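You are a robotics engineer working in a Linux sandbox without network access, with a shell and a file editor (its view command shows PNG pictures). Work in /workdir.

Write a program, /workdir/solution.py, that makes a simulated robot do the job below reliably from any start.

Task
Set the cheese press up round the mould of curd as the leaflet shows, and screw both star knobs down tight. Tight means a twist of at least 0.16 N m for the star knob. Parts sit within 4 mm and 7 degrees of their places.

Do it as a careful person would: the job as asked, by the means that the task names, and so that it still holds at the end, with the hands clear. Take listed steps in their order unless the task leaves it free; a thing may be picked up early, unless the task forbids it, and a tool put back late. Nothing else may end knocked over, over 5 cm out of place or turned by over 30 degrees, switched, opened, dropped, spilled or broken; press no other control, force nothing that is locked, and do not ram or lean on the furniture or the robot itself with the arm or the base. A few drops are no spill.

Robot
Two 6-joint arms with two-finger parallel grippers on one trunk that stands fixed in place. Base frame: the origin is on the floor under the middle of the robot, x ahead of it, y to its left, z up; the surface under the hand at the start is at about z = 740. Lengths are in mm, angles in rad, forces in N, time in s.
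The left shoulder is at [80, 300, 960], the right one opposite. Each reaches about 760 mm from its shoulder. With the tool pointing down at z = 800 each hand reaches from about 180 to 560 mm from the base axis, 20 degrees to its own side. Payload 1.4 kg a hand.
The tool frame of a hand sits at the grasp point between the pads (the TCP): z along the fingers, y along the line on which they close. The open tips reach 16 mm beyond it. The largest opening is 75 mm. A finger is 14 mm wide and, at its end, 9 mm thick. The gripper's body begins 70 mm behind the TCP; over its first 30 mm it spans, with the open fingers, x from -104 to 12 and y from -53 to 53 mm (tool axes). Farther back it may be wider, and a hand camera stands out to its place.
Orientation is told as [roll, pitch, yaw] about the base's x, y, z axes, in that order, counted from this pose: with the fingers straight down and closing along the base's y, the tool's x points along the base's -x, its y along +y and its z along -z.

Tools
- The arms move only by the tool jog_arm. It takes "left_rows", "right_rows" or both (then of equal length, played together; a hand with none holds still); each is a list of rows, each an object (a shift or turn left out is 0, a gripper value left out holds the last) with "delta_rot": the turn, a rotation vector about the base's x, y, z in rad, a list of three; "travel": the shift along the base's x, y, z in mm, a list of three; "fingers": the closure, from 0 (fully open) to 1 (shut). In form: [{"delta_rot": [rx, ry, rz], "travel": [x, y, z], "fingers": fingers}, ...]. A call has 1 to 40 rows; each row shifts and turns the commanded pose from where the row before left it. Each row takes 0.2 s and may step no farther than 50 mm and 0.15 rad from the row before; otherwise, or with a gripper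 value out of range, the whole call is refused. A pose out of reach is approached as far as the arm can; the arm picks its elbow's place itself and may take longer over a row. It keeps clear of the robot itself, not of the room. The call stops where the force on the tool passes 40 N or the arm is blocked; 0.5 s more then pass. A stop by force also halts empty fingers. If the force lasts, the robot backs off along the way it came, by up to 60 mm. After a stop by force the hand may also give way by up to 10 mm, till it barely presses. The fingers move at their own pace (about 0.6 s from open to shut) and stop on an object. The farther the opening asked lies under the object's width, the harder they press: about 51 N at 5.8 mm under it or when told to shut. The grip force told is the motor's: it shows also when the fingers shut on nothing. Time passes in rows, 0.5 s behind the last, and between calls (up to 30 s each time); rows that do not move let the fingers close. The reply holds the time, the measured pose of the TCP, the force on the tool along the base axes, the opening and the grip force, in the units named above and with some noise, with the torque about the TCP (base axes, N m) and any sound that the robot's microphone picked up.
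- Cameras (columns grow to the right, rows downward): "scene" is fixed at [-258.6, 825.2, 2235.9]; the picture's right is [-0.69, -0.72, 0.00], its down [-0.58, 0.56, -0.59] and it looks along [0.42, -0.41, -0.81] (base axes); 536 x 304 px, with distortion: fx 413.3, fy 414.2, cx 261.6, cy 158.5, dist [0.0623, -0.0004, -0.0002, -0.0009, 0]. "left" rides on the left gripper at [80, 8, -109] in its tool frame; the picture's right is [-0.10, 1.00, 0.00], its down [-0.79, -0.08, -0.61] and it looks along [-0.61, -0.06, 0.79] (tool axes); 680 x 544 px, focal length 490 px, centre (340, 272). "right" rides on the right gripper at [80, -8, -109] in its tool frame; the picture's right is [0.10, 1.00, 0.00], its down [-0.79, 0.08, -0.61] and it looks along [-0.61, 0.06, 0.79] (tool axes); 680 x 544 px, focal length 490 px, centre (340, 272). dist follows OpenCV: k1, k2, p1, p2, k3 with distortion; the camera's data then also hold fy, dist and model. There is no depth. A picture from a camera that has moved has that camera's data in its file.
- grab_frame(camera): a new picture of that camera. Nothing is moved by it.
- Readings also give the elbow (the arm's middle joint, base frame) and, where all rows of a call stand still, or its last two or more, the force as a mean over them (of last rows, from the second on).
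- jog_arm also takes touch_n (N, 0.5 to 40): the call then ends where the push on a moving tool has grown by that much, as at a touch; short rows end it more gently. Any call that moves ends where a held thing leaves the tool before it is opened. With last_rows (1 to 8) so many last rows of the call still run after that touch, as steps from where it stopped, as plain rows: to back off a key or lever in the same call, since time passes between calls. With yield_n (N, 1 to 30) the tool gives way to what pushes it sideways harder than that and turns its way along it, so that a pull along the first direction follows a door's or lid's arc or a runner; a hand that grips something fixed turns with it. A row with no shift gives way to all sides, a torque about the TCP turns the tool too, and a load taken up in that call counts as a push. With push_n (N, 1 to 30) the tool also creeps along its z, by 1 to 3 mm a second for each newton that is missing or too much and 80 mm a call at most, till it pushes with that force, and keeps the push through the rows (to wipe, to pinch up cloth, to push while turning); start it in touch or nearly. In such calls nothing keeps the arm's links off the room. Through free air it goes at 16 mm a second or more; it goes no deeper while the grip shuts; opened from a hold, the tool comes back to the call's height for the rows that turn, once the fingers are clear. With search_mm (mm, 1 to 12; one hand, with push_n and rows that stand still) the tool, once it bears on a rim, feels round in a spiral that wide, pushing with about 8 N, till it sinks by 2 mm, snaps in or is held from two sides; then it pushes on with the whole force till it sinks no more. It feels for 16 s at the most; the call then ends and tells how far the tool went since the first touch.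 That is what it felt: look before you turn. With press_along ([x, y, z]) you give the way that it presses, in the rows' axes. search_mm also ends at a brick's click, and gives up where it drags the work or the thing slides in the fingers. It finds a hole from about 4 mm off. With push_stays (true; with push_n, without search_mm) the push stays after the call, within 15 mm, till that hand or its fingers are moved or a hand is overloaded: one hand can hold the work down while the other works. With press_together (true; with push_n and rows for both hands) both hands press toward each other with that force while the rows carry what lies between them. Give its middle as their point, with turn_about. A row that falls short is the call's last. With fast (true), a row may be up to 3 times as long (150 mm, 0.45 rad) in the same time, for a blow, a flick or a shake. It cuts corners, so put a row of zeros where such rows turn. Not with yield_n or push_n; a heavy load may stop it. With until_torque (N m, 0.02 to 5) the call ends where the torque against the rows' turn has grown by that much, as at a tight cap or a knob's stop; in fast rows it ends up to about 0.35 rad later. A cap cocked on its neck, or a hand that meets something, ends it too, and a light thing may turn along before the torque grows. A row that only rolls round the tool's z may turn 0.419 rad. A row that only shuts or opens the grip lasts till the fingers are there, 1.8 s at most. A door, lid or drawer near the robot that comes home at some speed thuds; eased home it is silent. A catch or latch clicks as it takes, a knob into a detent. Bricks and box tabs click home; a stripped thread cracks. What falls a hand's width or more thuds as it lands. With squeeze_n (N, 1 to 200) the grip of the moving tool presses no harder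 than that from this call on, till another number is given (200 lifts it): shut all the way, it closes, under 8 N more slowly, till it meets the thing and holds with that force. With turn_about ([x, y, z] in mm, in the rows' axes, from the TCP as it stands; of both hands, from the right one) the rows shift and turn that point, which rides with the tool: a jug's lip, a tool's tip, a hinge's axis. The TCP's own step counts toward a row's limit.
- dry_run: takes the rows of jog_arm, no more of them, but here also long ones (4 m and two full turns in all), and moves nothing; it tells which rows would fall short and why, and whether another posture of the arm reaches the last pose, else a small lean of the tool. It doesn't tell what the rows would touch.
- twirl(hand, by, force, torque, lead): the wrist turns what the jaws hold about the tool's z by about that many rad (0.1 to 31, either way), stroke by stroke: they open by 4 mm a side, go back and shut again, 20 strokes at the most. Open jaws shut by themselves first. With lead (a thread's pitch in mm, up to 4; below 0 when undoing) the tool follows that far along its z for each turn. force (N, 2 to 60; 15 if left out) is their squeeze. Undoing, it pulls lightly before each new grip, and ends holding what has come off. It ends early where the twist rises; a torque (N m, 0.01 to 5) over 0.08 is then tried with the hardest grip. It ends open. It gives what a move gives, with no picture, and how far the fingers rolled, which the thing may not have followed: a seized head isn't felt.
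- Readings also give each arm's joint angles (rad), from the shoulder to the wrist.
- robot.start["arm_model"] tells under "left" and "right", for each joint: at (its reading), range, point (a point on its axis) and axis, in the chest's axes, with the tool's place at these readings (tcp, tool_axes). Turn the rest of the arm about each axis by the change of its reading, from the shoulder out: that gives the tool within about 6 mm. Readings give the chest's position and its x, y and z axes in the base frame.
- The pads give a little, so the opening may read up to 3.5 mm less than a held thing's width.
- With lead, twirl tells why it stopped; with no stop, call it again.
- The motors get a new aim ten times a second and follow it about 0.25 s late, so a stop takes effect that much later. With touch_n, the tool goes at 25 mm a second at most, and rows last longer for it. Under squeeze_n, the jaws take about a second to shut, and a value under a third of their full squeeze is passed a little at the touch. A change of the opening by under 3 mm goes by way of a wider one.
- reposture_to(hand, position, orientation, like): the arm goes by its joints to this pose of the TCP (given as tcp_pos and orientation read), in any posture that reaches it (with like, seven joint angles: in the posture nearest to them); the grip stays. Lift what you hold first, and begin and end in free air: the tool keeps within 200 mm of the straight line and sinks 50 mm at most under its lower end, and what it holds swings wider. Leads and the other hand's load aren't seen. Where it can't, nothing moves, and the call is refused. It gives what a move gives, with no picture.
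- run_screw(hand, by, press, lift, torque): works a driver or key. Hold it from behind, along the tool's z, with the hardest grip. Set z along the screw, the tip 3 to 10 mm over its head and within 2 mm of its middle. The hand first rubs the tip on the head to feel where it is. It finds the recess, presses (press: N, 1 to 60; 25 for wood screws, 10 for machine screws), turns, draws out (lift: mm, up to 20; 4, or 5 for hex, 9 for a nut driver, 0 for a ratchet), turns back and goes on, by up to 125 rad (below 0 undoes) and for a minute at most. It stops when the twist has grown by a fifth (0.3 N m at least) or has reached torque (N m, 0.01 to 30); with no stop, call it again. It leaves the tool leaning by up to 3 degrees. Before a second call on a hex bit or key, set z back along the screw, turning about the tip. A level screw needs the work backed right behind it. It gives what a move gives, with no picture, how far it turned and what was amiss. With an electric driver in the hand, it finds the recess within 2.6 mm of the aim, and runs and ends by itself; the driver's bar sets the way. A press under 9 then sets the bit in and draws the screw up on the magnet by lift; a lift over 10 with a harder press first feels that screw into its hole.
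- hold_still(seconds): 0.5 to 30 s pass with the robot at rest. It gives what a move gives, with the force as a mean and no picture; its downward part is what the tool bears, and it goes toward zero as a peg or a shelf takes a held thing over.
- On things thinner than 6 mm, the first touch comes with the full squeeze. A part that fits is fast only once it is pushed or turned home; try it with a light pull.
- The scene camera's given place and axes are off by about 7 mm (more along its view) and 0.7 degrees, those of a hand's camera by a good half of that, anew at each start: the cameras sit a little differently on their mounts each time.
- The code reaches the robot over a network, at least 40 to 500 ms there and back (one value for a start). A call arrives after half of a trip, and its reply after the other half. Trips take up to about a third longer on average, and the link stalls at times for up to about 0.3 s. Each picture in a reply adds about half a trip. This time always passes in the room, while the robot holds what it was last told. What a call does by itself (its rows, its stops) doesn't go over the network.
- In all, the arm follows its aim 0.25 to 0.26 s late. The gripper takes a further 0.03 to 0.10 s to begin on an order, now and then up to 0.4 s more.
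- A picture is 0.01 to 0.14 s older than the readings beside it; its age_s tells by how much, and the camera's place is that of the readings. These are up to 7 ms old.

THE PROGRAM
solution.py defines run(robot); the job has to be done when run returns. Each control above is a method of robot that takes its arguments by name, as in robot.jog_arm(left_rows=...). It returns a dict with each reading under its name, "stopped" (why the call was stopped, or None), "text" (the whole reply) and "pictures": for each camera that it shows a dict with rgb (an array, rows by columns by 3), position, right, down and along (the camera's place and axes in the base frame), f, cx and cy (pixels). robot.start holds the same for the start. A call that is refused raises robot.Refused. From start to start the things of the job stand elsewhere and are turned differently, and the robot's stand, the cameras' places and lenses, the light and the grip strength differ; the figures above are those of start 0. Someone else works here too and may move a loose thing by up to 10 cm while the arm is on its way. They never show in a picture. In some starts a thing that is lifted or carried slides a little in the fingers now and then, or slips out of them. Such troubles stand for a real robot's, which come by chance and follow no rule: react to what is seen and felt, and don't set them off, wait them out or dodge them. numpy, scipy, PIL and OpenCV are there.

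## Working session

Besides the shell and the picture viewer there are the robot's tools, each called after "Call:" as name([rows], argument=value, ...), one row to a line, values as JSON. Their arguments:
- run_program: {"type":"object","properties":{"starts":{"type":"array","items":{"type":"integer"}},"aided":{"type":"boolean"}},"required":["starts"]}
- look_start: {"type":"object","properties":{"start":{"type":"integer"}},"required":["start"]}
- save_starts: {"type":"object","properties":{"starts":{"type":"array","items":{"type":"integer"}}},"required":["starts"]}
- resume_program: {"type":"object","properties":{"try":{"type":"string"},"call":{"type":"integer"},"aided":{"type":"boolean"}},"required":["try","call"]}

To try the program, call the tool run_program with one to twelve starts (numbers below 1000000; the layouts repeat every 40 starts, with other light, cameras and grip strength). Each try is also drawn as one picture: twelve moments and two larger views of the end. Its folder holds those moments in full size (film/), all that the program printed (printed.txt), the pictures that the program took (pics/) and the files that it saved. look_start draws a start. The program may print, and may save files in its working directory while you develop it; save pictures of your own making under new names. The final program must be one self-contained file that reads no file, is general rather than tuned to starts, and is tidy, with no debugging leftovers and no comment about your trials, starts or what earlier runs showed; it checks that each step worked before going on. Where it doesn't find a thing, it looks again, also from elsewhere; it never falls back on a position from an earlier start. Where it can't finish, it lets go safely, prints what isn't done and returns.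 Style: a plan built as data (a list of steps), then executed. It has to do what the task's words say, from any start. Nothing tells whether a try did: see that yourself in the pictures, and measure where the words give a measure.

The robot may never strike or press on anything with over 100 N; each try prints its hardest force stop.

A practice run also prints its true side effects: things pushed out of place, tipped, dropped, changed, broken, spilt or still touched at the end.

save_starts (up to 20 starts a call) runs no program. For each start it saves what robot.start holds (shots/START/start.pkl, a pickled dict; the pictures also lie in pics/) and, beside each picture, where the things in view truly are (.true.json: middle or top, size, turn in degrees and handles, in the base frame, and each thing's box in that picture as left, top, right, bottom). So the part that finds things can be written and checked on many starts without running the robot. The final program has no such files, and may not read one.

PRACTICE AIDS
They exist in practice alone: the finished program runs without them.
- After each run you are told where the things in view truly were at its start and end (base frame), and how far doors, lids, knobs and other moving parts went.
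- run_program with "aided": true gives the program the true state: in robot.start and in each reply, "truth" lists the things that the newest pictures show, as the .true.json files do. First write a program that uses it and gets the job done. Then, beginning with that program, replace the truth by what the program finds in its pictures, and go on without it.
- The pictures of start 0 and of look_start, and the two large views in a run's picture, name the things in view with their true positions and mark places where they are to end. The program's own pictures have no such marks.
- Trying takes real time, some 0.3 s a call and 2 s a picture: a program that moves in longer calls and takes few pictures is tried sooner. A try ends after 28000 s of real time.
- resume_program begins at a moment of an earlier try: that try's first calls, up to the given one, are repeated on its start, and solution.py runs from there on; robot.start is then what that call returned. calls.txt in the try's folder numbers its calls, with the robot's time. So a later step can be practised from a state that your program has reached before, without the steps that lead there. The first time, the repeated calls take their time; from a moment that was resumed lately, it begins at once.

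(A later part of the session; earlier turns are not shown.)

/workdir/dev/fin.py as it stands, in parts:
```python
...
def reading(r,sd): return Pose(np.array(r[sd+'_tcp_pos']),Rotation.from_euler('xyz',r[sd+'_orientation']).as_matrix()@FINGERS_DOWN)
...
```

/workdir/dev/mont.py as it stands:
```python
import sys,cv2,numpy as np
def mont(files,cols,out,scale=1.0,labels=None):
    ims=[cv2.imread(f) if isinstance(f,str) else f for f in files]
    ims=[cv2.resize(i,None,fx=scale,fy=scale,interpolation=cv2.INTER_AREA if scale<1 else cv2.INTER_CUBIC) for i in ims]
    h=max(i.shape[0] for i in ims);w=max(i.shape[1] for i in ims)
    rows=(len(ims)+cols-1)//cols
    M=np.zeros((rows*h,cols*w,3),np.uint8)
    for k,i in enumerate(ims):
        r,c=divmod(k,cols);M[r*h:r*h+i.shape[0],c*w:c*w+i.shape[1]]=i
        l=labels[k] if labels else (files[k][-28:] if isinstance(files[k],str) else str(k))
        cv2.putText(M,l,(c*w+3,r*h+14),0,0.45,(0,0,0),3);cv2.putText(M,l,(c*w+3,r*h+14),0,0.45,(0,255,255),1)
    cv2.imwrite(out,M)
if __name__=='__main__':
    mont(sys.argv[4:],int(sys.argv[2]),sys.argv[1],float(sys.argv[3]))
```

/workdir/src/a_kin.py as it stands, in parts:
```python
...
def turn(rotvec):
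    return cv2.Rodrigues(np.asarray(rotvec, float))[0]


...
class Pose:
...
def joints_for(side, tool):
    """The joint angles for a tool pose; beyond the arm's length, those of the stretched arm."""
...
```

```bash
cd /workdir; cat > dev/a3.py <<'E'
from fin import *
p,o,L=pickle.load(open(sorted(glob.glob('/workdir/runs/'+sys.argv[1]+'*/fric.pkl'))[-1],'rb'));sd='right'
c=reading({'right_tcp_pos':p,'right_orientation':o},sd);last=c
f=lambda v,k=1000:' '.join(f'{x*k:6.1f}' for x in v)
for tag,rows,k,r in L:
    for row in rows: c=Pose(c.p+row.get('travel',0),turn(row.get('delta_rot',[0,0,0]))@c.R)
    m=reading(r,sd);print(f'{tag:9s}',f"{r['t']:6.1f}",'moved',f(m.p-last.p,1),'| lag',f(m.p-c.p,1),'| qlag',f(joints_for(sd,m)-joints_for(sd,c)),'| F',f(r['right_wrist_force'],1),r['stopped'] or '');last=m
E
python dev/a3.py 016
```

```text
up           3.4 moved   -0.4   -0.6  124.7 | lag   -0.4   -0.6  -25.3 | qlag   -1.6  -36.5  158.1 -122.6    0.0   -1.6 | F    2.7    1.0    1.3 
goto         7.3 moved   52.3  420.0   21.8 | lag   -1.2   -1.3  -25.3 | qlag   -0.7  -68.9  223.7 -156.7   -0.9    6.2 | F    2.0    2.3    2.0 
idle1        8.2 moved    0.0    0.0   -0.3 | lag   -1.2   -1.3  -25.6 | qlag   -0.7  -69.3  225.6 -158.1   -0.9    6.2 | F    0.6    1.6    0.6 
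idle1        9.0 moved    0.0    0.0    0.0 | lag   -1.2   -1.3  -25.6 | qlag   -0.7  -69.3  225.6 -158.1   -0.9    6.2 | F    1.7    1.1   -0.2 
idle1        9.9 moved    0.0    0.0    0.0 | lag   -1.2   -1.3  -25.6 | qlag   -0.7  -69.3  225.6 -158.1   -0.9    6.2 | F   -0.1    0.8    1.1 
idle1       10.8 moved    0.0    0.0    0.0 | lag   -1.2   -1.3  -25.6 | qlag   -0.7  -69.3  225.6 -158.1   -0.9    6.2 | F    0.2    0.7    0.9 
idle10      13.5 moved    0.0    0.0    0.0 | lag   -1.2   -1.3  -25.6 | qlag   -1.2  -69.6  226.2 -158.6   -3.0    5.2 | F    0.5    1.4    1.3 
hold        16.2 moved    0.0    0.0   -0.1 | lag   -1.2   -1.3  -25.7 | qlag   -1.2  -69.7  226.8 -159.1   -3.0    5.2 | F    0.7    0.5   -0.6 
down3       17.3 moved    0.4    0.4   -4.4 | lag   -0.8   -0.9  -27.1 | qlag   -0.7  -60.0  213.7 -153.5   -0.9    5.8 | F    1.6    2.0    0.6 
down3       18.4 moved   -0.2    0.1   -4.3 | lag   -1.0   -0.8  -28.4 | qlag   -0.4  -52.0  202.2 -146.0   -1.1    6.4 | F    2.1    1.4    0.7 
down3       19.5 moved    0.1    0.1   -2.5 | lag   -0.9   -0.7  -27.9 | qlag   -0.4  -46.4  190.0 -139.3   -1.1    6.4 | F    1.7    2.6    1.2 
down3       20.6 moved   -0.2    0.0   -4.2 | lag   -1.1   -0.7  -29.1 | qlag   -0.2  -42.0  185.5 -137.3   -1.2    6.8 | F    1.2    1.9    0.9 
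down3       21.7 moved    0.1   -0.2   -2.7 | lag   -1.0   -0.9  -28.8 | qlag   -0.7  -38.6  178.0 -133.2   -1.5    6.5 | F    2.3    1.8    1.0 
down3       22.8 moved    0.4   -0.1   -3.7 | lag   -0.6   -1.0  -29.5 | qlag   -1.1  -33.6  171.2 -130.4   -1.4    4.9 | F    2.6    2.1    0.3 
down3       23.9 moved   -0.1    0.4   -3.6 | lag   -0.7   -0.6  -30.1 | qlag   -0.4  -30.8  169.0 -132.0   -0.7    5.3 | F    2.5    2.6    1.0 
down3       25.0 moved    0.1   -0.3   -3.3 | lag   -0.6   -0.9  -30.4 | qlag   -1.0  -27.7  164.1 -129.2   -1.3    5.0 | F    1.7    1.7    0.4 
up3         26.1 moved    0.2    0.0    2.2 | lag   -0.4   -0.9  -31.2 | qlag   -1.3  -30.5  172.4 -134.7   -1.5    4.8 | F    0.5   -0.1   -1.4 
up3         27.2 moved    0.1    0.2    4.5 | lag   -0.3   -0.7  -29.7 | qlag   -1.3  -37.3  181.1 -141.6   -1.5    5.6 | F   -0.9    0.3   -0.6 
up3         28.3 moved   -0.2   -0.1    5.2 | lag   -0.5   -0.8  -27.5 | qlag   -1.0  -43.6  184.9 -142.2   -0.9    5.5 | F   -0.6   -0.3   -1.2 
up3         29.4 moved    0.2    0.2    4.5 | lag   -0.3   -0.6  -26.0 | qlag   -1.5  -49.4  191.7 -147.3   -2.9    4.6 | F   -1.2   -1.4   -1.2 
up3         30.5 moved   -0.4   -0.2    4.3 | lag   -0.7   -0.8  -24.7 | qlag   -1.1  -54.2  195.3 -146.1   -2.6    4.9 | F   -0.2   -0.6   -1.6 
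up3         31.6 moved   -0.2    0.2    3.7 | lag   -0.9   -0.6  -24.0 | qlag   -0.6  -61.4  207.0 -153.7   -2.7    4.2 | F   -5.4   -6.1   -4.0 
up3         32.8 moved   -0.4   -0.2    3.5 | lag   -1.3   -0.8  -23.5 | qlag   -0.3  -67.8  216.8 -157.0   -2.4    4.5 | F   -1.4   -2.0   -2.4 
up3         33.9 moved    0.2   -0.2    3.5 | lag   -1.1   -1.0  -23.0 | qlag   -0.8  -75.1  229.4 -164.4   -2.6    3.9 | F   -1.8   -2.4   -0.9 
x2          35.0 moved    1.9    0.1    0.1 | lag   -1.2   -0.9  -22.9 | qlag    0.2  -77.4  233.9 -166.3    0.1    4.6 | F   -1.5   -2.5   -1.4 
x2          36.0 moved    1.4    0.4   -0.2 | lag   -1.8   -0.5  -23.1 | qlag    1.7  -81.5  242.6 -170.8    1.2    5.6 | F   -2.4   -2.0   -1.3 
x2          37.2 moved    1.5   -0.2    0.6 | lag   -2.3   -0.7  -22.5 | qlag    3.0  -86.6  249.8 -172.6    4.8    7.2 | F   -2.1   -2.0   -0.8 
x2          38.2 moved    2.4   -0.1   -0.2 | lag   -1.9   -0.8  -22.7 | qlag    2.9  -89.3  256.6 -176.4    6.7    7.2 | F   -1.8   -2.5   -2.3 
x2          39.4 moved    2.1    0.6   -0.1 | lag   -1.8   -0.2  -22.8 | qlag    3.2  -91.0  261.4 -179.7    5.4    6.1 | F   -1.4   -2.2   -1.6 
x2          40.5 moved    2.1   -0.6    0.1 | lag   -1.7   -0.8  -22.7 | qlag    2.2  -98.4  275.4 -186.3    4.7    5.4 | F   -2.8   -2.6   -1.2 
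x-2         41.6 moved   -1.0    0.5   -1.3 | lag   -0.7   -0.3  -24.0 | qlag    1.6  -85.7  256.2 -177.8    4.6    3.8 | F    1.4    0.7    0.8 
x-2         42.7 moved   -1.4   -0.3   -3.8 | lag   -0.1   -0.6  -27.8 | qlag   -0.4  -71.9  241.0 -166.6    1.1    1.4 | F    1.5    1.0    0.3 
x-2         43.8 moved   -2.3   -0.5   -0.6 | lag   -0.4   -1.1  -28.4 | qlag   -1.1  -69.9  237.7 -163.5   -1.1   -0.2 | F    1.8    2.1    1.0 
x-2         44.9 moved   -2.3   -0.2   -0.8 | lag   -0.7   -1.3  -29.2 | qlag   -1.0  -67.1  233.9 -160.6   -2.2   -2.7 | F   -3.7   -3.4   -2.5 
x-2         46.0 moved   -1.5    0.3    0.4 | lag   -0.2   -1.0  -28.8 | qlag   -1.3  -62.8  225.3 -158.3   -2.2   -3.1 | F    1.5    1.5    0.5 
x-2         47.1 moved   -2.4   -0.9   -0.5 | lag   -0.6   -1.9  -29.3 | qlag   -1.8  -66.1  231.9 -161.6   -2.2   -4.1 | F    0.9    0.9    0.1 
slowdown    50.4 moved    0.0    0.8  -23.7 | lag   -0.6   -1.1  -29.0 | qlag   -1.0  -31.0  165.6 -130.6   -2.7   -3.6 | F    1.4    1.8    0.3 
fastup      51.5 moved    0.0    0.0   30.4 | lag   -0.6   -1.1  -22.6 | qlag   -1.0  -78.1  235.2 -171.2   -2.7   -3.5 | F    0.0   -1.9   -0.8 
slowdown    54.8 moved    0.1    0.3  -29.7 | lag   -0.5   -0.8  -28.3 | qlag   -0.6  -28.9  159.5 -126.4   -1.6   -2.6 | F    1.7    1.1    1.8 
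fastup      55.9 moved   -0.1   -1.0   29.4 | lag   -0.6   -1.8  -22.9 | qlag   -1.7  -78.7  236.2 -169.5   -2.0   -2.4 | F   -5.7   -7.8   -3.1 
slowdown    59.2 moved   -0.3    0.6  -29.9 | lag   -0.9   -1.2  -28.8 | qlag   -0.5  -32.2  166.7 -130.4   -1.6   -2.5 | F    0.8   -0.2   -0.2 
fastup      60.3 moved   -0.2    0.0   30.8 | lag   -1.1   -1.2  -22.0 | qlag   -0.4  -79.6  235.2 -169.7   -2.3   -3.0 | F   -0.1   -0.9   -0.7 
fastdown    61.4 moved    0.1    0.1  -30.3 | lag   -1.0   -1.1  -28.3 | qlag   -0.1  -34.0  168.9 -132.7   -1.1   -2.5 | F    2.2    2.9    1.5 
slowup      64.7 moved    0.3   -0.4   29.1 | lag   -0.7   -1.5  -23.2 | qlag   -1.6  -75.8  231.4 -165.8   -3.6   -3.4 | F   -0.7   -0.9    0.0 
fastdown    65.8 moved   -0.8    0.2  -30.4 | lag   -1.5   -1.3  -29.6 | qlag    0.5  -33.8  172.1 -132.9   -0.3   -1.1 | F    1.7    1.1    0.3 
slowup      69.1 moved    0.8    0.0   30.4 | lag   -0.7   -1.3  -23.2 | qlag   -0.6  -74.5  229.3 -164.6   -0.9   -2.8 | F   -2.0   -1.6   -0.5 
fastdown    70.2 moved   -0.4   -0.1  -30.9 | lag   -1.1   -1.4  -30.1 | qlag   -0.1  -30.8  168.0 -129.8    0.1   -1.2 | F    2.4    2.8    0.5 
slowup      73.5 moved    0.5    0.3   30.4 | lag   -0.6   -1.1  -23.7 | qlag   -0.6  -71.3  224.7 -161.3   -1.0   -2.5 | F   -1.0   -2.1   -0.9 
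rand        74.6 moved    1.0    1.8    2.7 | lag   -0.6   -1.8  -22.0 | qlag   -2.0  -83.1  241.3 -168.5   -3.9   -3.8 | F   -2.2   -2.4   -1.4 
randback    75.7 moved   -0.6   -1.7   -7.3 | lag   -0.2   -1.0  -28.3 | qlag   -1.2  -62.0  222.2 -158.0   -1.9   -3.2 | F    1.6    1.9    0.4 
rand        76.8 moved   -2.8    2.1    0.7 | lag    0.9   -1.6  -28.9 | qlag   -3.8  -63.1  226.9 -161.9   -3.8   -5.0 | F    1.1    0.0   -0.5 
randback    77.8 moved    2.1   -1.9   -0.2 | lag   -0.9   -0.8  -27.8 | qlag    0.9  -62.7  221.2 -155.9    2.5    1.0 | F   -0.8   -1.6   -0.2 
rand        78.9 moved   -1.4    1.0    0.7 | lag   -0.7   -1.5  -28.2 | qlag   -0.8  -68.7  233.6 -162.6   -0.2   -1.6 | F    0.2   -0.3   -0.3 
randback    80.0 moved    1.2   -0.7   -0.7 | lag   -1.1   -0.5  -27.8 | qlag    1.7  -64.8  225.9 -160.4    3.3    1.3 | F    0.0    2.0    1.7 
rand        81.1 moved    0.1   -0.3    0.5 | lag   -1.9   -0.9  -28.9 | qlag    2.0  -73.4  244.9 -169.0    2.3    1.7 | F   -0.6    0.0   -1.1 
randback    82.2 moved    0.2    0.1   -0.6 | lag   -0.8   -0.7  -27.9 | qlag    1.0  -64.7  226.1 -160.8    2.8    0.8 | F    2.0    1.4    0.9 
rand        83.3 moved   -2.3   -0.8   -2.3 | lag   -0.9   -1.0  -28.8 | qlag    0.1  -56.5  211.8 -150.9    0.3   -0.7 | F    2.6    2.5    1.2 
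randback    84.4 moved    1.5    0.6    5.9 | lag   -1.6   -0.9  -24.3 | qlag    1.6  -73.5  230.2 -163.2    1.9    0.4 | F   -0.9   -0.9    0.2 
rand        85.5 moved    1.9    0.1    0.8 | lag   -1.5   -0.9  -22.6 | qlag    1.1  -73.5  224.4 -158.6    1.1    1.4 | F   -0.3   -0.8    0.9 
randback    86.6 moved   -1.1    0.3   -1.5 | lag   -0.8   -0.5  -25.0 | qlag    0.8  -67.0  221.0 -158.7    1.1    0.1 | F    0.1    1.0    0.5 
rand        87.7 moved   -2.0   -1.2   -3.6 | lag   -0.5   -0.9  -28.6 | qlag   -0.4  -56.2  211.3 -150.7   -0.1   -1.1 | F    2.2    3.6    1.0 
randback    88.8 moved    1.4    0.7    4.8 | lag   -1.4   -1.0  -23.8 | qlag    1.1  -71.2  223.7 -158.1    1.5    0.2 | F   -0.8   -1.5   -0.7 
rand        90.1 moved    0.6    3.1    3.5 | lag    0.0   -1.8  -23.3 | qlag   -2.8  -84.0  248.3 -172.5   -3.1   -2.7 | F   -6.8   -8.3   -5.0 
randback    91.2 moved   -0.2   -2.5   -8.5 | lag   -1.0   -0.4  -28.8 | qlag    1.5  -60.0  219.5 -154.9    2.7    1.6 | F    0.9    2.3    1.2 
goto        93.7 moved    1.9 -220.0    5.9 | lag    0.3   -0.2  -26.4 | qlag    1.4  -36.6  161.1 -126.7    4.7   -3.5 | F    0.8    0.8    0.6 
idle1       94.6 moved    0.0    0.0    0.1 | lag    0.3   -0.2  -26.3 | qlag    1.4  -36.5  160.5 -126.2    4.7   -3.5 | F    0.8    1.3   -0.1 
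idle1       95.5 moved    0.0    0.0    0.0 | lag    0.3   -0.2  -26.3 | qlag    1.4  -36.5  160.5 -126.2    4.7   -3.5 | F    1.4    0.7   -0.3 
idle1       96.4 moved   -0.1    0.0    0.0 | lag    0.2   -0.2  -26.3 | qlag    1.5  -36.9  161.0 -126.4    4.8   -3.4 | F    0.2    0.0   -0.5 
idle1       97.3 moved    0.0    0.0    0.0 | lag    0.2   -0.2  -26.3 | qlag    1.5  -36.9  161.0 -126.4    4.8   -3.4 | F    0.6    1.4   -0.4 
idle10      99.9 moved    0.0    0.0    0.0 | lag    0.2   -0.2  -26.3 | qlag    1.5  -36.9  161.0 -126.4    4.8   -3.4 | F    0.4    0.4    0.1 
hold       102.7 moved    0.0    0.0    0.1 | lag    0.2   -0.2  -26.2 | qlag    1.5  -36.8  160.5 -125.9    4.8   -3.4 | F    0.8    0.6    0.3 
down3      103.7 moved   -0.9   -0.5   -3.1 | lag   -0.7   -0.7  -26.3 | qlag    0.9  -35.2  156.7 -120.1    2.7   -5.2 | F    1.8    1.1    0.8 
down3      104.8 moved   -0.1   -0.1   -3.8 | lag   -0.8   -0.8  -27.1 | qlag    1.0  -32.1  154.4 -118.7    3.3   -4.9 | F    1.7    1.3    0.4 
down3      105.9 moved   -0.3   -0.1   -2.9 | lag   -1.1   -0.9  -27.0 | qlag    0.7  -31.5  152.8 -117.8    2.2   -5.1 | F    0.9    0.5    0.9 
down3      107.0 moved    0.4    0.2   -3.0 | lag   -0.7   -0.7  -27.0 | qlag    0.9  -29.7  150.4 -119.2    2.7   -5.2 | F    1.5    0.6    0.2 
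down3      108.1 moved   -0.1   -0.1   -3.7 | lag   -0.8   -0.8  -27.7 | qlag    0.6  -26.9  148.2 -117.9    2.1   -5.2 | F    1.6    0.4    0.0 
down3      109.2 moved    0.0    0.0   -3.0 | lag   -0.8   -0.8  -27.7 | qlag    0.8  -22.8  141.6 -113.2    2.8   -4.8 | F    1.7    1.6    0.5 
down3      110.3 moved   -0.1   -0.1   -2.0 | lag   -0.9   -0.9  -26.7 | qlag    0.3  -23.4  138.6 -111.9    2.0   -3.8 | F    1.8    1.1   -0.1 
down3      111.4 moved    0.0   -0.1   -3.6 | lag   -0.9   -1.0  -27.3 | qlag    0.9  -21.7  138.4 -112.8    4.3   -3.2 | F    1.0   -0.3    0.5 
up3        112.5 moved    0.4    0.3    2.3 | lag   -0.5   -0.7  -28.0 | qlag    0.5  -24.1  145.5 -120.0    2.5   -3.9 | F   -0.6   -0.5    0.3 
up3        113.5 moved    0.2   -0.5    3.1 | lag   -0.3   -1.2  -27.9 | qlag   -0.7  -28.2  151.7 -124.2    2.3   -5.1 | F   -5.1   -3.0   -3.5 
up3        114.6 moved   -0.6    0.4    3.7 | lag   -0.9   -0.8  -27.2 | qlag    1.1  -33.0  156.5 -125.9    3.6   -3.7 | F   -0.7   -0.5   -0.9 
up3        115.7 moved    0.2   -0.3    3.7 | lag   -0.7   -1.1  -26.5 | qlag   -0.1  -35.6  158.1 -126.2    2.2   -5.0 | F   -1.3   -0.5   -1.6 
up3        116.8 moved   -0.3    0.0    4.1 | lag   -1.0   -1.1  -25.4 | qlag    0.6  -41.9  164.1 -129.8    3.4   -4.8 | F   -1.0    0.1   -0.9 
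up3        117.9 moved    0.3    0.1    4.1 | lag   -0.7   -1.0  -24.3 | qlag    0.9  -43.6  163.2 -128.9    4.9   -3.0 | F   -1.5   -0.6   -0.7 
up3        119.0 moved   -0.1   -0.3    3.2 | lag   -0.8   -1.3  -24.1 | qlag   -0.5  -47.0  167.7 -130.6    2.3   -4.2 | F   -1.6   -0.6   -1.2 
up3        120.0 moved    0.3    0.4    2.6 | lag   -0.5   -0.9  -24.5 | qlag    0.9  -47.1  170.1 -132.4    4.9   -3.0 | F   -1.0   -0.7   -0.5 
x2         121.2 moved    1.2    0.1   -0.2 | lag   -1.3   -0.8  -24.7 | qlag    1.9  -48.7  173.0 -131.5    5.0   -1.9 | F   -1.5   -1.1   -1.2 
x2         122.3 moved    2.5    0.5   -0.1 | lag   -0.8   -0.3  -24.8 | qlag    1.8  -48.1  173.5 -134.0    3.6   -1.3 | F   -1.1   -1.1   -2.4 
x2         123.4 moved    1.2    0.4    1.2 | lag   -1.6    0.1  -23.6 | qlag    3.6  -50.0  171.7 -130.1    4.5    0.3 | F   -1.9   -0.2   -0.7 
x2         124.5 moved    1.9   -0.8   -0.6 | lag   -1.7   -0.7  -24.2 | qlag    1.9  -52.5  177.8 -132.9    4.0   -0.2 | F   -2.3   -0.9   -0.9 
x2         125.6 moved    2.5    0.5   -0.3 | lag   -1.2   -0.2  -24.5 | qlag    2.4  -50.7  177.1 -133.9    4.2    0.3 | F   -1.6   -0.2   -0.9 
x2         126.7 moved    2.1   -0.4    0.1 | lag   -1.1   -0.6  -24.4 | qlag    1.6  -54.2  183.1 -138.4    4.2   -0.7 | F   -1.8   -0.4   -0.6 
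x-2        127.8 moved   -0.3    0.5    0.1 | lag    0.6   -0.1  -24.3 | qlag    0.7  -45.3  169.5 -133.8    3.7   -1.4 | F    0.8    0.5    0.1 
x-2        128.9 moved   -2.1   -0.9   -3.2 | lag    0.5   -1.0  -27.5 | qlag   -1.4  -39.9  171.4 -132.2    2.0   -4.0 | F    1.8    0.2   -0.3 
x-2        130.0 moved   -2.3   -0.2    0.4 | lag    0.2   -1.2  -27.1 | qlag   -1.1  -37.8  165.6 -126.4    2.7   -5.2 | F    2.5    0.9    0.5 
x-2        131.1 moved   -2.3   -0.6   -0.2 | lag   -0.1   -1.8  -27.3 | qlag   -2.3  -39.9  168.9 -127.9    1.1   -8.0 | F    1.8    0.5    1.9 
x-2        132.2 moved   -1.7    0.7    0.5 | lag    0.2   -1.1  -26.8 | qlag   -1.9  -36.4  161.7 -124.5   -0.7   -7.7 | F    2.1    0.9    1.0 
x-2        133.3 moved   -2.5   -0.5   -0.9 | lag   -0.3   -1.6  -27.7 | qlag   -2.6  -37.4  165.7 -125.5   -1.4   -8.1 | F    1.0    1.0    1.1 
slowdown   136.6 moved    0.0    0.6  -23.3 | lag   -0.3   -1.0  -27.0 | qlag   -2.1  -20.7  136.0 -113.0   -3.1   -7.7 | F    1.9    1.0    0.9 
fastup     137.7 moved   -0.4   -0.6   26.8 | lag   -0.7   -1.6  -24.2 | qlag   -2.6  -51.5  175.4 -135.8   -2.6   -8.1 | F   -2.1   -1.4   -0.8 
slowdown   141.0 moved   -0.1    0.8  -26.9 | lag   -0.8   -0.8  -27.1 | qlag   -0.8  -22.0  138.1 -113.5   -1.5   -4.8 | F    1.5    1.0    1.9 
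fastup     142.1 moved   -0.6   -0.3   26.1 | lag   -1.4   -1.1  -25.0 | qlag   -0.7  -48.3  172.6 -130.9   -1.6   -5.8 | F   -2.1   -1.7   -2.0 
slowdown   145.4 moved    0.9    0.7  -25.9 | lag   -0.5   -0.4  -26.9 | qlag   -0.3  -20.0  134.6 -111.9   -1.2   -4.4 | F    2.1    0.5    0.6 
fastup     146.5 moved   -0.2   -0.6   27.6 | lag   -0.7   -1.0  -23.3 | qlag   -0.9  -51.3  172.1 -134.3   -0.3   -5.0 | F   -1.8   -2.1   -1.2 
fastdown   147.6 moved   -0.1    0.4  -28.1 | lag   -0.8   -0.6  -27.4 | qlag   -0.3  -22.7  140.6 -116.2   -1.0   -4.5 | F    1.9    1.1    0.6 
slowup     150.9 moved   -0.1   -0.2   26.5 | lag   -0.9   -0.8  -24.9 | qlag   -0.8  -47.9  172.4 -133.1   -1.7   -5.2 | F   -0.5   -0.3   -0.5 
fastdown   151.9 moved    0.2    0.6  -27.6 | lag   -0.7   -0.2  -28.5 | qlag    0.3  -20.1  140.8 -117.0   -1.1   -3.7 | F    1.9    1.2    1.2 
slowup     155.2 moved   -0.6   -0.5   27.2 | lag   -1.3   -0.7  -25.3 | qlag   -0.6  -47.7  173.0 -132.1   -2.5   -4.0 | F   -1.1   -1.0   -2.0 
fastdown   156.3 moved   -0.1   -0.3  -25.2 | lag   -1.4   -1.0  -26.5 | qlag   -1.1  -26.6  142.7 -115.7   -2.7   -4.4 | F    0.0    0.6    0.0 
slowup     159.7 moved    0.2    0.1   25.8 | lag   -1.2   -0.9  -24.7 | qlag   -0.9  -49.3  173.4 -132.9   -2.3   -4.5 | F   -2.0   -0.4   -0.4 
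rand       160.8 moved   -7.5   -4.8   -3.3 | lag   -0.6   -0.0  -27.5 | qlag    0.6  -31.3  154.1 -120.0   -0.8   -3.6 | F    2.4    1.5    1.7 
randback   161.9 moved    7.8    4.7    4.1 | lag   -0.9   -1.0  -23.9 | qlag   -1.4  -48.6  169.6 -130.8   -2.3   -5.1 | F   -1.5   -0.6   -0.7 
rand       163.0 moved   -0.9    0.3    0.1 | lag   -0.5   -1.3  -24.5 | qlag   -2.7  -47.6  170.1 -131.4   -3.2   -6.1 | F   -1.5   -1.8   -1.3 
randback   164.1 moved    0.4   -0.5    0.0 | lag   -1.4   -1.2  -23.8 | qlag   -1.4  -49.8  170.5 -129.5   -2.5   -4.9 | F   -1.5   -0.6   -0.9 
rand       165.2 moved    5.8   -3.1   -2.4 | lag   -2.0   -1.0  -25.1 | qlag    1.0  -48.3  173.0 -128.5    1.7   -2.3 | F   -2.4   -0.5   -0.7 
randback   166.3 moved   -3.6    3.9   -0.8 | lag    0.8   -0.4  -27.0 | qlag   -1.4  -35.6  162.0 -128.7   -0.8   -5.9 | F    2.0    0.7    1.2 
rand       167.4 moved    3.9    1.1    5.2 | lag   -1.4   -1.2  -23.8 | qlag   -0.6  -57.5  184.7 -138.6   -0.1   -3.7 | F   -1.9   -0.6   -1.0 
randback   168.5 moved   -5.4   -2.0   -6.5 | lag   -0.7   -1.3  -28.3 | qlag   -2.1  -39.2  170.5 -128.8   -2.1   -5.9 | F    2.7    0.9    1.6 
rand       169.6 moved   -2.4   -3.8    0.8 | lag   -1.6   -0.2  -28.0 | qlag    2.3  -38.1  166.9 -125.4    2.0   -2.0 | F   -2.3   -1.3   -2.2 
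randback   170.9 moved    1.6    3.4    3.6 | lag   -1.5   -1.7  -23.9 | qlag   -1.8  -51.0  172.5 -130.1   -1.8   -6.9 | F   -1.3   -0.6   -1.2 
rand       172.0 moved    0.4   -2.1   -2.9 | lag   -1.4   -0.1  -24.8 | qlag    2.3  -41.2  160.2 -122.7    2.4   -1.1 | F    1.2    1.3    1.3 
randback   173.1 moved   -0.1    1.9    1.5 | lag   -1.2   -1.9  -25.3 | qlag   -2.7  -49.5  175.4 -132.6   -2.1   -6.6 | F   -1.4   -0.7   -1.0 
rand       174.2 moved    0.4   -1.1    0.1 | lag   -0.6   -0.2  -24.9 | qlag    0.7  -42.0  163.0 -127.2    0.5   -1.9 | F    0.4   -0.2    0.6 
randback   175.2 moved   -0.1    1.2    0.2 | lag   -0.9   -1.8  -25.0 | qlag   -2.8  -47.8  172.0 -130.8   -2.2   -6.7 | F   -2.0   -0.5   -1.1 
rand       176.3 moved    0.2    0.4   -0.5 | lag   -1.0   -1.5  -24.0 | qlag   -2.0  -45.6  164.4 -125.5   -1.8   -6.1 | F   -0.7   -0.5   -1.0 
randback   177.4 moved   -0.2   -0.3    0.0 | lag   -0.9   -1.7  -25.5 | qlag   -2.6  -45.9  170.7 -129.4   -2.0   -5.5 | F   -1.5   -1.0   -1.3 
```

```bash
cd /workdir; for d in runs/015*; do echo $d; grep -E -B3 -A4 "not where it was" $d/lines.txt | grep -vE "  mv|open" | cut -c1-200; grep -E "REJECTED" $d/lines.txt | cut -c1-200; done; python - <<'E'
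import re,glob,collections,numpy as np
S=collections.defaultdict(list)
for f in glob.glob('/workdir/runs/015*/lines.txt'):
    part=None
    for l in open(f):
        m=re.search(r'plan (\w+ ?[a-z]*) \[',l)
        if m: part=m[1]
        m=re.search(r'\] +(match|load|placed).* sc ([\d.]+) fill ([-\d.]+) n(\d+)',l)
        if m: S[part,m[1]].append([float(x) for x in m.groups()[1:]])
for k,v in S.items(): v=np.array(v);print(k,len(v),'score',np.percentile(v[:,0],[0,10,50]).round(2),'fill',np.percentile(v[:,1],[0,10,50]).round(2),'n',v[:,2].min())
E
```

```text
runs/015_start47
[225]  match bar [ 507.1 -109.9  876.1] y135.1 l2.0 shift [-0.  -0.4  0.3] sc 0.41 fill 0.55 n201 REJECTED
[225] TROUBLE the bar is not where it was
[225] plan bar [ 507.1 -109.6  875.8] y134.7 l2.0 left tilt 60 cost 2.2 yaw -45>-90 direct 2s
[227]  match bar [ 507.5 -110.2  877.7] y135.1 l2.1 shift [ 0.5 -0.6  1.9] sc 0.64 fill 0.56 n201
--
[493]  match collar [ 520.7 -346.5  739.6] y0.0 l0.0 shift [-0.2 -0.2 -0. ] sc 0.01 fill 0.00 n97 REJECTED
[493] TROUBLE the collar is not where it was
[496]  scan 0s  -collar
[225]  match bar [ 507.1 -109.9  876.1] y135.1 l2.0 shift [-0.  -0.4  0.3] sc 0.41 fill 0.55 n201 REJECTED
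[493]  match collar [ 520.7 -346.5  739.6] y0.0 l0.0 shift [-0.2 -0.2 -0. ] sc 0.01 fill 0.00 n97 REJECTED
runs/015_start65
[232]  match bar [343.2 -43.1 741.1] y93.5 l0.4 shift [ 0.  -0.2 -0.1] sc 0.01 fill 0.00 n200 REJECTED
[232] TROUBLE the bar is not where it was
[235]  scan 1s  -bar
[232]  match bar [343.2 -43.1 741.1] y93.5 l0.4 shift [ 0.  -0.2 -0.1] sc 0.01 fill 0.00 n200 REJECTED
[314] placed spring was [ 10.6 100.7 160.7] y0.2 l4.6 seen None sc 0.17 fill 0.00 n66 REJECTED
[335]  load shift [0. 0. 0.] turn [0. 0. 0.] sc 0.75 fill 0.25 n86 REJECTED est-true [ 1.6 -1.5 -1. ]
[368] placed spring was [ 11.3 101.2 161. ] y-59.5 l5.0 seen None sc 0.11 fill 0.00 n65 REJECTED
('whey tray', 'match') 4 score [0.78 0.78 0.82] fill [0.93 0.93 0.96] n 164.0
('whey tray', 'load') 12 score [0.69 0.7  0.72] fill [0.86 0.92 0.95] n 158.0
('whey tray', 'placed') 2 score [0.81 0.82 0.84] fill [0.96 0.96 0.96] n 212.0
('mould', 'match') 4 score [0.72 0.73 0.78] fill [-0.26 -0.26 -0.2 ] n 177.0
('mould', 'load') 12 score [0.67 0.72 0.75] fill [-0.43 -0.43 -0.1 ] n 165.0
('mould', 'placed') 2 score [0.74 0.74 0.75] fill [-0.23 -0.17  0.05] n 213.0
('follower', 'match') 4 score [0.8  0.8  0.81] fill [0.84 0.86 0.92] n 161.0
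('follower', 'load') 18 score [0.66 0.72 0.79] fill [0.72 0.8  0.85] n 42.0
('follower', 'placed') 2 score [0.71 0.71 0.72] fill [0.83 0.84 0.87] n 65.0
('pusher block', 'match') 4 score [0.64 0.71 0.88] fill [0.94 0.95 0.96] n 137.0
('pusher block', 'load') 18 score [0.67 0.7  0.82] fill [0.78 0.82 0.88] n 99.0
('pusher block', 'placed') 2 score [0.8  0.8  0.82] fill [0.79 0.81 0.87] n 101.0
('bar', 'match') 12 score [0.01 0.42 0.72] fill [0.   0.55 0.8 ] n 21.0
('bar', 'load') 24 score [0.67 0.69 0.78] fill [0.73 0.75 0.89] n 24.0
('bar', 'placed') 2 score [0.78 0.78 0.78] fill [0.49 0.52 0.62] n 22.0
('spring', 'match') 12 score [0.67 0.71 0.82] fill [0.67 0.72 0.86] n 70.0
('spring', 'load') 72 score [0.65 0.68 0.73] fill [0.25 0.57 0.72] n 41.0
('spring', 'placed') 6 score [0.11 0.14 0.7 ] fill [0.   0.   0.74] n 45.0
('collar', 'match') 13 score [0.01 0.86 0.92] fill [0.   0.82 0.9 ] n 97.0
('collar', 'load') 72 score [0.78 0.81 0.86] fill [0.44 0.77 0.88] n 71.0
('collar', 'placed') 4 score [0.53 0.54 0.66] fill [0.78 0.78 0.79] n 88.0
```

```bash
cd /workdir; awk '/STATE 9/,/STATE 12/' runs/014_start47/lines.txt | cut -c1-210 | sed 's/stopped in row/STOP/' | head -120
```

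```text
[253] STATE 9
[254]   mv r 1 [ 356. -342.  862.] err [2.9 2.2 4.8] [ 0.  -0.8  0. ] F [-0.3, 0.1, 1.3] w 38.7  
[255]   open r 75 -> 74.8 0.0 
[256]  scan 1s knob(366,-353)~2
[256] plan star knob [ 365.8 -352.7  740.6] y45.1 l0.0 right tilt 42 cost 0.6 yaw 33>30 direct 1s
[257]   mv r 1 [ 337. -372.  801.] err [-2.1 -0.5 -0.2] [-0.2  0.2 -0.1] F [-0.5, 0.2, 1.1] w 74.8  
[258]   open r 62 -> 61.5 0.1 
[259]  match star knob [ 367.8 -351.1  741.5] y46.2 l0.0 shift [2.1 1.6 0.9] 0.57 0.61
[260]   mv r 2 [ 367. -352.  765.] err [-0.5  0.3 -1. ] [ 0.2 -0.1  0.1] F [-0.4, 0.1, 1.8] w 61.5  
[261]  match star knob [ 366.9 -350.6  743.3] y47.2 l0.0 shift [-0.9  0.5  1.8] 0.70 0.48
[262]   mv r 1 [ 366. -351.  767.] err [-0.4 -0.2 -2. ] [ 0.   0.1 -0. ] F [0.7, -0.3, -1.4] w 61.5  
[263]   mv r 1 [ 366. -351.  767.] err [ 0.4 -0.2  0.1] [0.  0.1 0.1] F [-0.4, 0.2, -1.5] w 61.5  
[264]   open r 0 -> 39.6 57.7 
[265]   mv r 1 [ 366. -351.  794.] err [-1.8  0.4 -0.1] [ 0.1  0.1 -0. ] F [-0.8, -0.7, -0.9] w 39.6  
[266]  load shift [ 0.8  0.3 -1.7] turn [-0.3  0.3  0.3] 0.75
[267]   mv r 2 [505. -17. 988.] err [ 0.5 -2.   0.8] [-0.3 -0.2  0.2] F [-1.5, -2.0, -0.3] w 39.6  
[268]  load shift [ 0.1 -0.  -0.1] turn [-0.1  0.1 -0. ] 0.72
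[268]  assembly [0. 0. 0.] 0.34 n118
[269]   mv r 1 [505. -16. 982.] err [ 1.9 -0.5  1.5] [-0.1 -0.2  0.2] F [3.7, 0.7, 2.2] w 39.6  
[270]  load shift [ 0. -0. -0.] turn [-0.  -0.1 -0.1] 0.71
[270]  assembly [0. 0. 0.] 0.30 n127
[271]   mv r 1 [505. -16. 979.] err [ 0.6  0.4 -1.4] [ 0.2  0.3 -0.3] F [7.3, 3.9, 2.0] w 39.6  
[272]   mv r 1 [505. -16. 977.] err [-0.1  0.8 -2.9] [ 0.4  0.4 -0.2] F [2.2, 0.7, -2.3] w 39.6  
[272] lower star knob left 2.1 of 4.0
[273]   sweep r turn 12 err [-0.   0.1  3.5] yaw -8/-8 F [-2.1, -3.4, -1.2] T [0.33, -0.06, 0.07] w 39.6 
[274]   mv r 1 [505. -16. 993.] err [  0.1  -0.1 -20.2] [ 0.   0.2 -0.2] F [-3.2, -4.5, -1.9] w 39.6 STOP 2 (right hand): the force on the tool changed by as much as  
[275]   open r 56.0 -> 56.4 0.0 
[276]   mv r 1 [ 479.  -13. 1003.] err [-0.1 -0.5 -2.9] [-0.6 -0.1  0.4] F [1.5, 1.7, 0.8] w 56.4  
[277]  assembly [-0.1  0.8 -0.2] 0.36 n158
[277] placed star knob was [ -0.3  88.9 210.4] y4.6 l0.4 seen [ -0.1  88.3 211.1] y2.0 l0.8 0.74 n89
[277] STATE 10
[278]   mv r 2 [ 444. -434.  862.] err [0.7 1.  5.9] [-0.5 -0.4 -0.3] F [-2.8, 1.0, -0.5] w 56.4  
[279]   open r 75 -> 75.0 0.1 
[280]  scan 2s knob(452,-446)~2
[280] plan star knob [ 452.1 -446.   740.4] y37.3 l0.0 right tilt 47 cost 0.3 yaw -23>10 direct 0s
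[281]   mv r 1 [ 417. -431.  798.] err [ 1.6  0.9 -0.3] [ 0.2 -0.2  0.6] F [0.3, 0.3, 1.3] w 75.0  
[282]   open r 62 -> 62.2 0.1 
[283]  match star knob [ 456.3 -449.2  741.3] y52.9 l0.0 shift [ 4.2 -3.2  0.9] 0.56 0.60
[284]   mv r 2 [ 455. -449.  764.] err [-2.8  0.2 -1.2] [-0.2  0.4 -0.4] F [-1.3, 1.0, 0.6] w 62.2  
[285]  match star knob None shift [1.1 2.5 0.7] 0.41 0.32
[286]   mv r 1 [ 417. -431.  798.] err [-0.1 -2.7 -2.6] [-0.1 -0.1 -0. ] F [-1.6, -1.0, 0.7] w 62.2  
[286] TROUBLE the star knob is not where it was
[287]   mv r 1 [ 448. -437.  863.] err [-0.2  0.8  4.9] [-0.  -0.3 -0.5] F [-1.2, -0.4, 0.0] w 62.2  
[288]   open r 75 -> 75.1 0.0 
[289]  scan 3s knob(452,-446)~2
[289] plan star knob [ 451.6 -446.5  741.5] y97.8 l0.0 right tilt 47 cost 0.3 yaw -22>10 direct 0s
[290]   mv r 1 [ 416. -432.  799.] err [3.6 0.5 0.2] [-0.1 -0.6  0.5] F [0.5, 0.5, 0.9] w 75.1  
[291]   open r 62 -> 62.1 0.0 
[292]  match star knob [ 452.5 -447.2  743.1] y99.2 l0.0 shift [ 0.9 -0.8  1.6] 0.72 0.60
[293]   mv r 2 [ 451. -447.  766.] err [-4.6  1.7 -0.8] [-0.1  0.4 -0.3] F [-0.2, 2.0, 1.4] w 62.1  
[294]  match star knob [ 451.5 -447.6  743.7] y102.7 l0.0 shift [-1.  -0.4  0.6] 0.81 0.52
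[295]   mv r 1 [ 450. -447.  767.] err [ 1.8 -0.6  1.1] [-0.3 -0.3 -0.4] F [-0.5, -1.0, 0.8] w 62.1  
[296]   mv r 1 [ 450. -447.  767.] err [ 0.5 -0.1 -0.6] [0.  0.1 0.3] F [0.5, -0.8, 0.2] w 62.1  
[297]   open r 0 -> 39.5 57.4 
[298]   mv r 1 [ 450. -447.  793.] err [-2.9  0.8 -5.2] [ 0.3  0.7 -0.1] F [0.8, 0.8, -1.4] w 39.5  
[299]  load shift [-0.1  0.3  0.2] turn [0.1 0.  0. ] 0.83
[300]   mv r 2 [ 503. -194.  987.] err [ 0.7 -2.1  2.8] [ 0.6 -0.   0.3] F [2.3, -0.3, 0.9] w 39.5  
[301]  load shift [ 0.2  0.1 -0.2] turn [0.1 0.1 0. ] 0.82
[301]  assembly [-0.5  0.4  0.4] 0.55 n512
[302]   mv r 1 [ 503. -194.  981.] err [-0.6 -1.  -1.9] [ 0.   0.2 -0.2] F [-2.4, 0.4, -1.0] w 39.5  
[303]  load shift [ 0.  0. -0.] turn [ 0.1 -0.   0.1] 0.81
[303]  assembly [-0.9  0.9  0.3] 0.53 n563
[304]   mv r 1 [ 503. -193.  978.] err [-0.3  0.5  1.8] [-0.   0.1 -0.1] F [0.2, -0.6, -0.6] w 39.5  
[305]   mv r 1 [ 503. -193.  976.] err [ 1.6 -0.2  2.1] [ 0.1 -0.6  0. ] F [0.2, -0.3, 0.5] w 39.5  
[306]   mv r 1 [ 503. -193.  959.] err [ 0.6  0.8 12.9] [ 0.3 -0.4 -0.2] F [-6.4, 0.4, -1.6] w 39.3 STOP 5 (right hand): the force on the tool changed by as much as  
[306] lower star knob left 0.9 of 4.0
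[307]   sweep r turn 12 err [ 0.  -2.   3.8] yaw -30/-30 F [-1.9, -1.8, 1.5] T [0.11, 0.05, 0.03] w 39.3 
[308]   mv r 1 [ 503. -192.  992.] err [  0.4  -1.4 -19.5] [-0.   0.1 -0.3] F [0.7, 0.6, 0.2] w 39.3 STOP 3 (right hand): the force on the tool changed by as much as  
[309]   open r 56.0 -> 56.5 0.1 
[310]   mv r 1 [ 478. -179. 1000.] err [-0.2 -0.6 -3.8] [-0.2  0.4  0.1] F [0.4, -0.7, -1.3] w 56.5  
[311]  assembly [-0.2 -0.1  0.4] 0.63 n136
[311] placed star knob was [  0.4 -89.7 210.5] y89.2 l0.6 seen [  0.8 -88.3 210.1] y88.3 l0.3 0.80 n89
[311] STATE 11
[312]   mv r 2 [ 330. -390. 1010.] err [-0.5  2.1  2.8] [ 0.4 -0.4 -0.5] F [-0.7, 1.2, -1.0] w 56.5  
[313]   mv l 2 [504. -17. 988.] err [0.5 0.4 2.5] [-0.1  0.1  0.1] F [-1.7, 4.8, -1.0] w 46.7  
[314]   open l 56.0 -> 56.4 0.0 
[315]  assembly [0. 0. 0.] 0.17 n70
[315] placed star knob was [ -0.1  88.3 211.1] y2.0 l0.8 seen [ -0.6  87.3 210.3] y-1.0 l0.5 0.74 n89
[315]  assembly [0. 0. 0.] 0.16 n70
[316]   mv l 1 [503. -18. 967.] err [-0.9  0.5 -2.4] [0.4 0.4 0. ] F [-0.7, 1.8, -0.5] w 56.4  
[317]   mv l 1 [503. -18. 967.] err [-0.1 -1.1 -2.2] [ 0.  -0.2 -0.3] F [1.5, -2.7, 2.1] w 56.4  
[318]   sweep l turn 17 err [ 1.5  0.2 -3.9] yaw -89/-90 F [-0.8, 1.0, 0.4] T [-0.05, 0.05, -0.03] w 40.2 
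[319]   sweep l back 17 err [ 0.5 -0.5  2.1] yaw 30/30 F [1.1, -1.6, 0.7] T [0.03, 0.05, 0.0] w 56.3 
[320]   mv l 1 [503. -18. 966.] err [ 0.5 -0.  -0.2] [0.1 0.  0.3] F [-1.2, 0.0, 1.0] w 56.3  
[321]   sweep l turn 17 err [ 1.8 -0.2 -1.6] yaw -89/-90 F [-0.5, -0.7, 0.2] T [-0.06, 0.28, 0.06] w 39.9 
[322]   sweep l back 17 err [ 0.7  0.6 -0.6] yaw 30/30 F [-0.5, 1.7, -0.9] T [-0.03, 0.04, -0.05] w 56.2 
[323]   sweep l turn 17 err [ 1.5 -0.9 -1.7] yaw -89/-90 F [-0.6, 0.1, 0.5] T [-0.22, 0.23, 0.02] w 39.9 
[324]   sweep l back 17 err [0.6 0.2 1.2] yaw 30/30 F [-1.2, 4.5, -1.0] T [0.0, 0.0, -0.04] w 56.2 
[325]  assembly [0. 0. 0.] 0.30 n108
[325] placed star knob was [ -0.6  87.3 208.2] y-1.0 l0.0 seen [ -1.   86.8 207.9] y0.3 l0.6 0.74 n99
[325]  assembly [0. 0. 0.] 0.30 n108
[326]   mv l 1 [503. -19. 965.] err [ 0.8 -0.2  1.6] [-0.3 -0.   0.1] F [0.6, -1.2, 1.0] w 56.2  
[327]   sweep l turn 17 err [ 1.4  0.1 -2.2] yaw -89/-90 F [-0.7, 0.4, -0.4] T [-0.1, 0.29, -0.04] w 40.3 
[328]   sweep l back 17 err [-0.3  0.4 -1.2] yaw 30/30 F [-0.4, 1.9, 0.2] T [0.02, 0.0, -0.04] w 56.2 
[329]   sweep l turn 17 err [ 1.9  0.3 -2. ] yaw -89/-90 F [-6.2, 1.2, 0.9] T [-0.22, 0.18, 0.1] w 39.8 
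[330]   sweep l back 17 err [-0.2  0.3 -0.7] yaw 30/30 F [-1.8, 3.1, -0.3] T [0.0, 0.0, -0.02] w 55.9 
[331]   sweep l turn 17 err [ 1.7  0.7 -1.4] yaw -89/-90 F [-0.1, -0.9, 0.3] T [0.11, 0.3, 0.01] w 39.9 
[332]   sweep l back 17 err [-0.  -0.5  0.6] yaw 30/30 F [4.0, -5.6, 0.4] T [0.07, 0.08, -0.07] w 55.6 
[333]  assembly [0. 0. 0.] 0.31 n118
[333] placed star knob was [ -1.   86.8 205.8] y0.3 l0.0 seen [ -1.4  86.4 206.6] y0.1 l0.7 0.80 n98
[333]  assembly [0. 0. 0.] 0.31 n118
[334]   sweep l turn 17 err [ 1.8  0.9 -2.9] yaw -89/-90 F [-1.3, 0.1, 0.4] T [-0.09, 0.08, 0.02] w 39.8 
[335]   sweep l back 17 err [-0.1  0.9 -0.2] yaw 30/30 F [-1.0, 3.2, -1.8] T [-0.02, 0.02, 0.0] w 56.0 
[336]   sweep l turn 17 err [ 1.7  0.8 -0.4] yaw -89/-90 F [-0.7, -0.3, -0.6] T [-0.06, 0.23, -0.03] w 39.9 
[337]   sweep l back 17 err [0.8 0.4 0.6] yaw 30/30 F [-5.6, 10.2, -2.0] T [-0.04, -0.09, 0.02] w 56.0 
[338]   sweep l turn 17 err [1.7 1.4 0. ] yaw -89/-90 F [-1.1, 1.0, -0.1] T [-0.05, 0.06, 0.07] w 39.8 
[339]   sweep l back 17 err [0.1 0.1 0.5] yaw 30/30 F [-1.5, 2.7, 0.7] T [0.02, 0.05, -0.01] w 55.8 
[340]  assembly [0. 0. 0.] 0.25 n123
[340] placed star knob was [ -1.4  86.4 204.5] y0.1 l0.0 seen [ -1.2  86.5 204. ] y0.4 l0.8 0.80 n98
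[340]  assembly [0. 0. 0.] 0.25 n123
[341]   sweep l turn 17 err [ 2.2  1.9 -0.5] yaw -89/-90 F [3.1, -1.6, 0.2] T [-0.09, 0.13, 0.14] w 40.0 
[342]   sweep l back 17 err [0.5 1.  2.8] yaw 30/30 F [-5.6, 10.2, -1.3] T [-0.06, -0.05, 0.04] w 56.2 
[343]   mv l 1 [503. -19. 960.] err [-0.2 -0.6  1.7] [-0.  -0.2  0.1] F [-0.4, 1.8, 0.2] w 56.2  
[344]   sweep l turn 17 err [ 1.   0.9 -1.2] yaw -89/-90 F [-0.7, 0.4, -0.8] T [-0.05, 0.07, -0.04] w 40.3 
[345]   sweep l back 17 err [-0.3 -0.6  0. ] yaw 30/30 F [-1.6, 3.8, -0.8] T [0.01, 0.04, 0.0] w 56.2 
[346]   sweep l turn 17 err [ 1.3  0.9 -0.6] yaw -89/-90 F [-1.5, -0.3, 0.4] T [-0.02, 0.17, 0.0] w 39.9 
[347]   sweep l back 17 err [ 0.1 -0.4 -0.3] yaw 30/30 F [-0.2, 2.1, -0.5] T [0.01, 0.03, -0.02] w 56.0 
[348]  assembly [0. 0. 0.] 0.31 n151
[348] placed star knob was [ -1.2  86.5 201.9] y0.4 l0.0 seen [ -1.6  86.3 202. ] y0.3 l0.8 0.74 n98
[348]  assembly [0. 0. 0.] 0.31 n151
```

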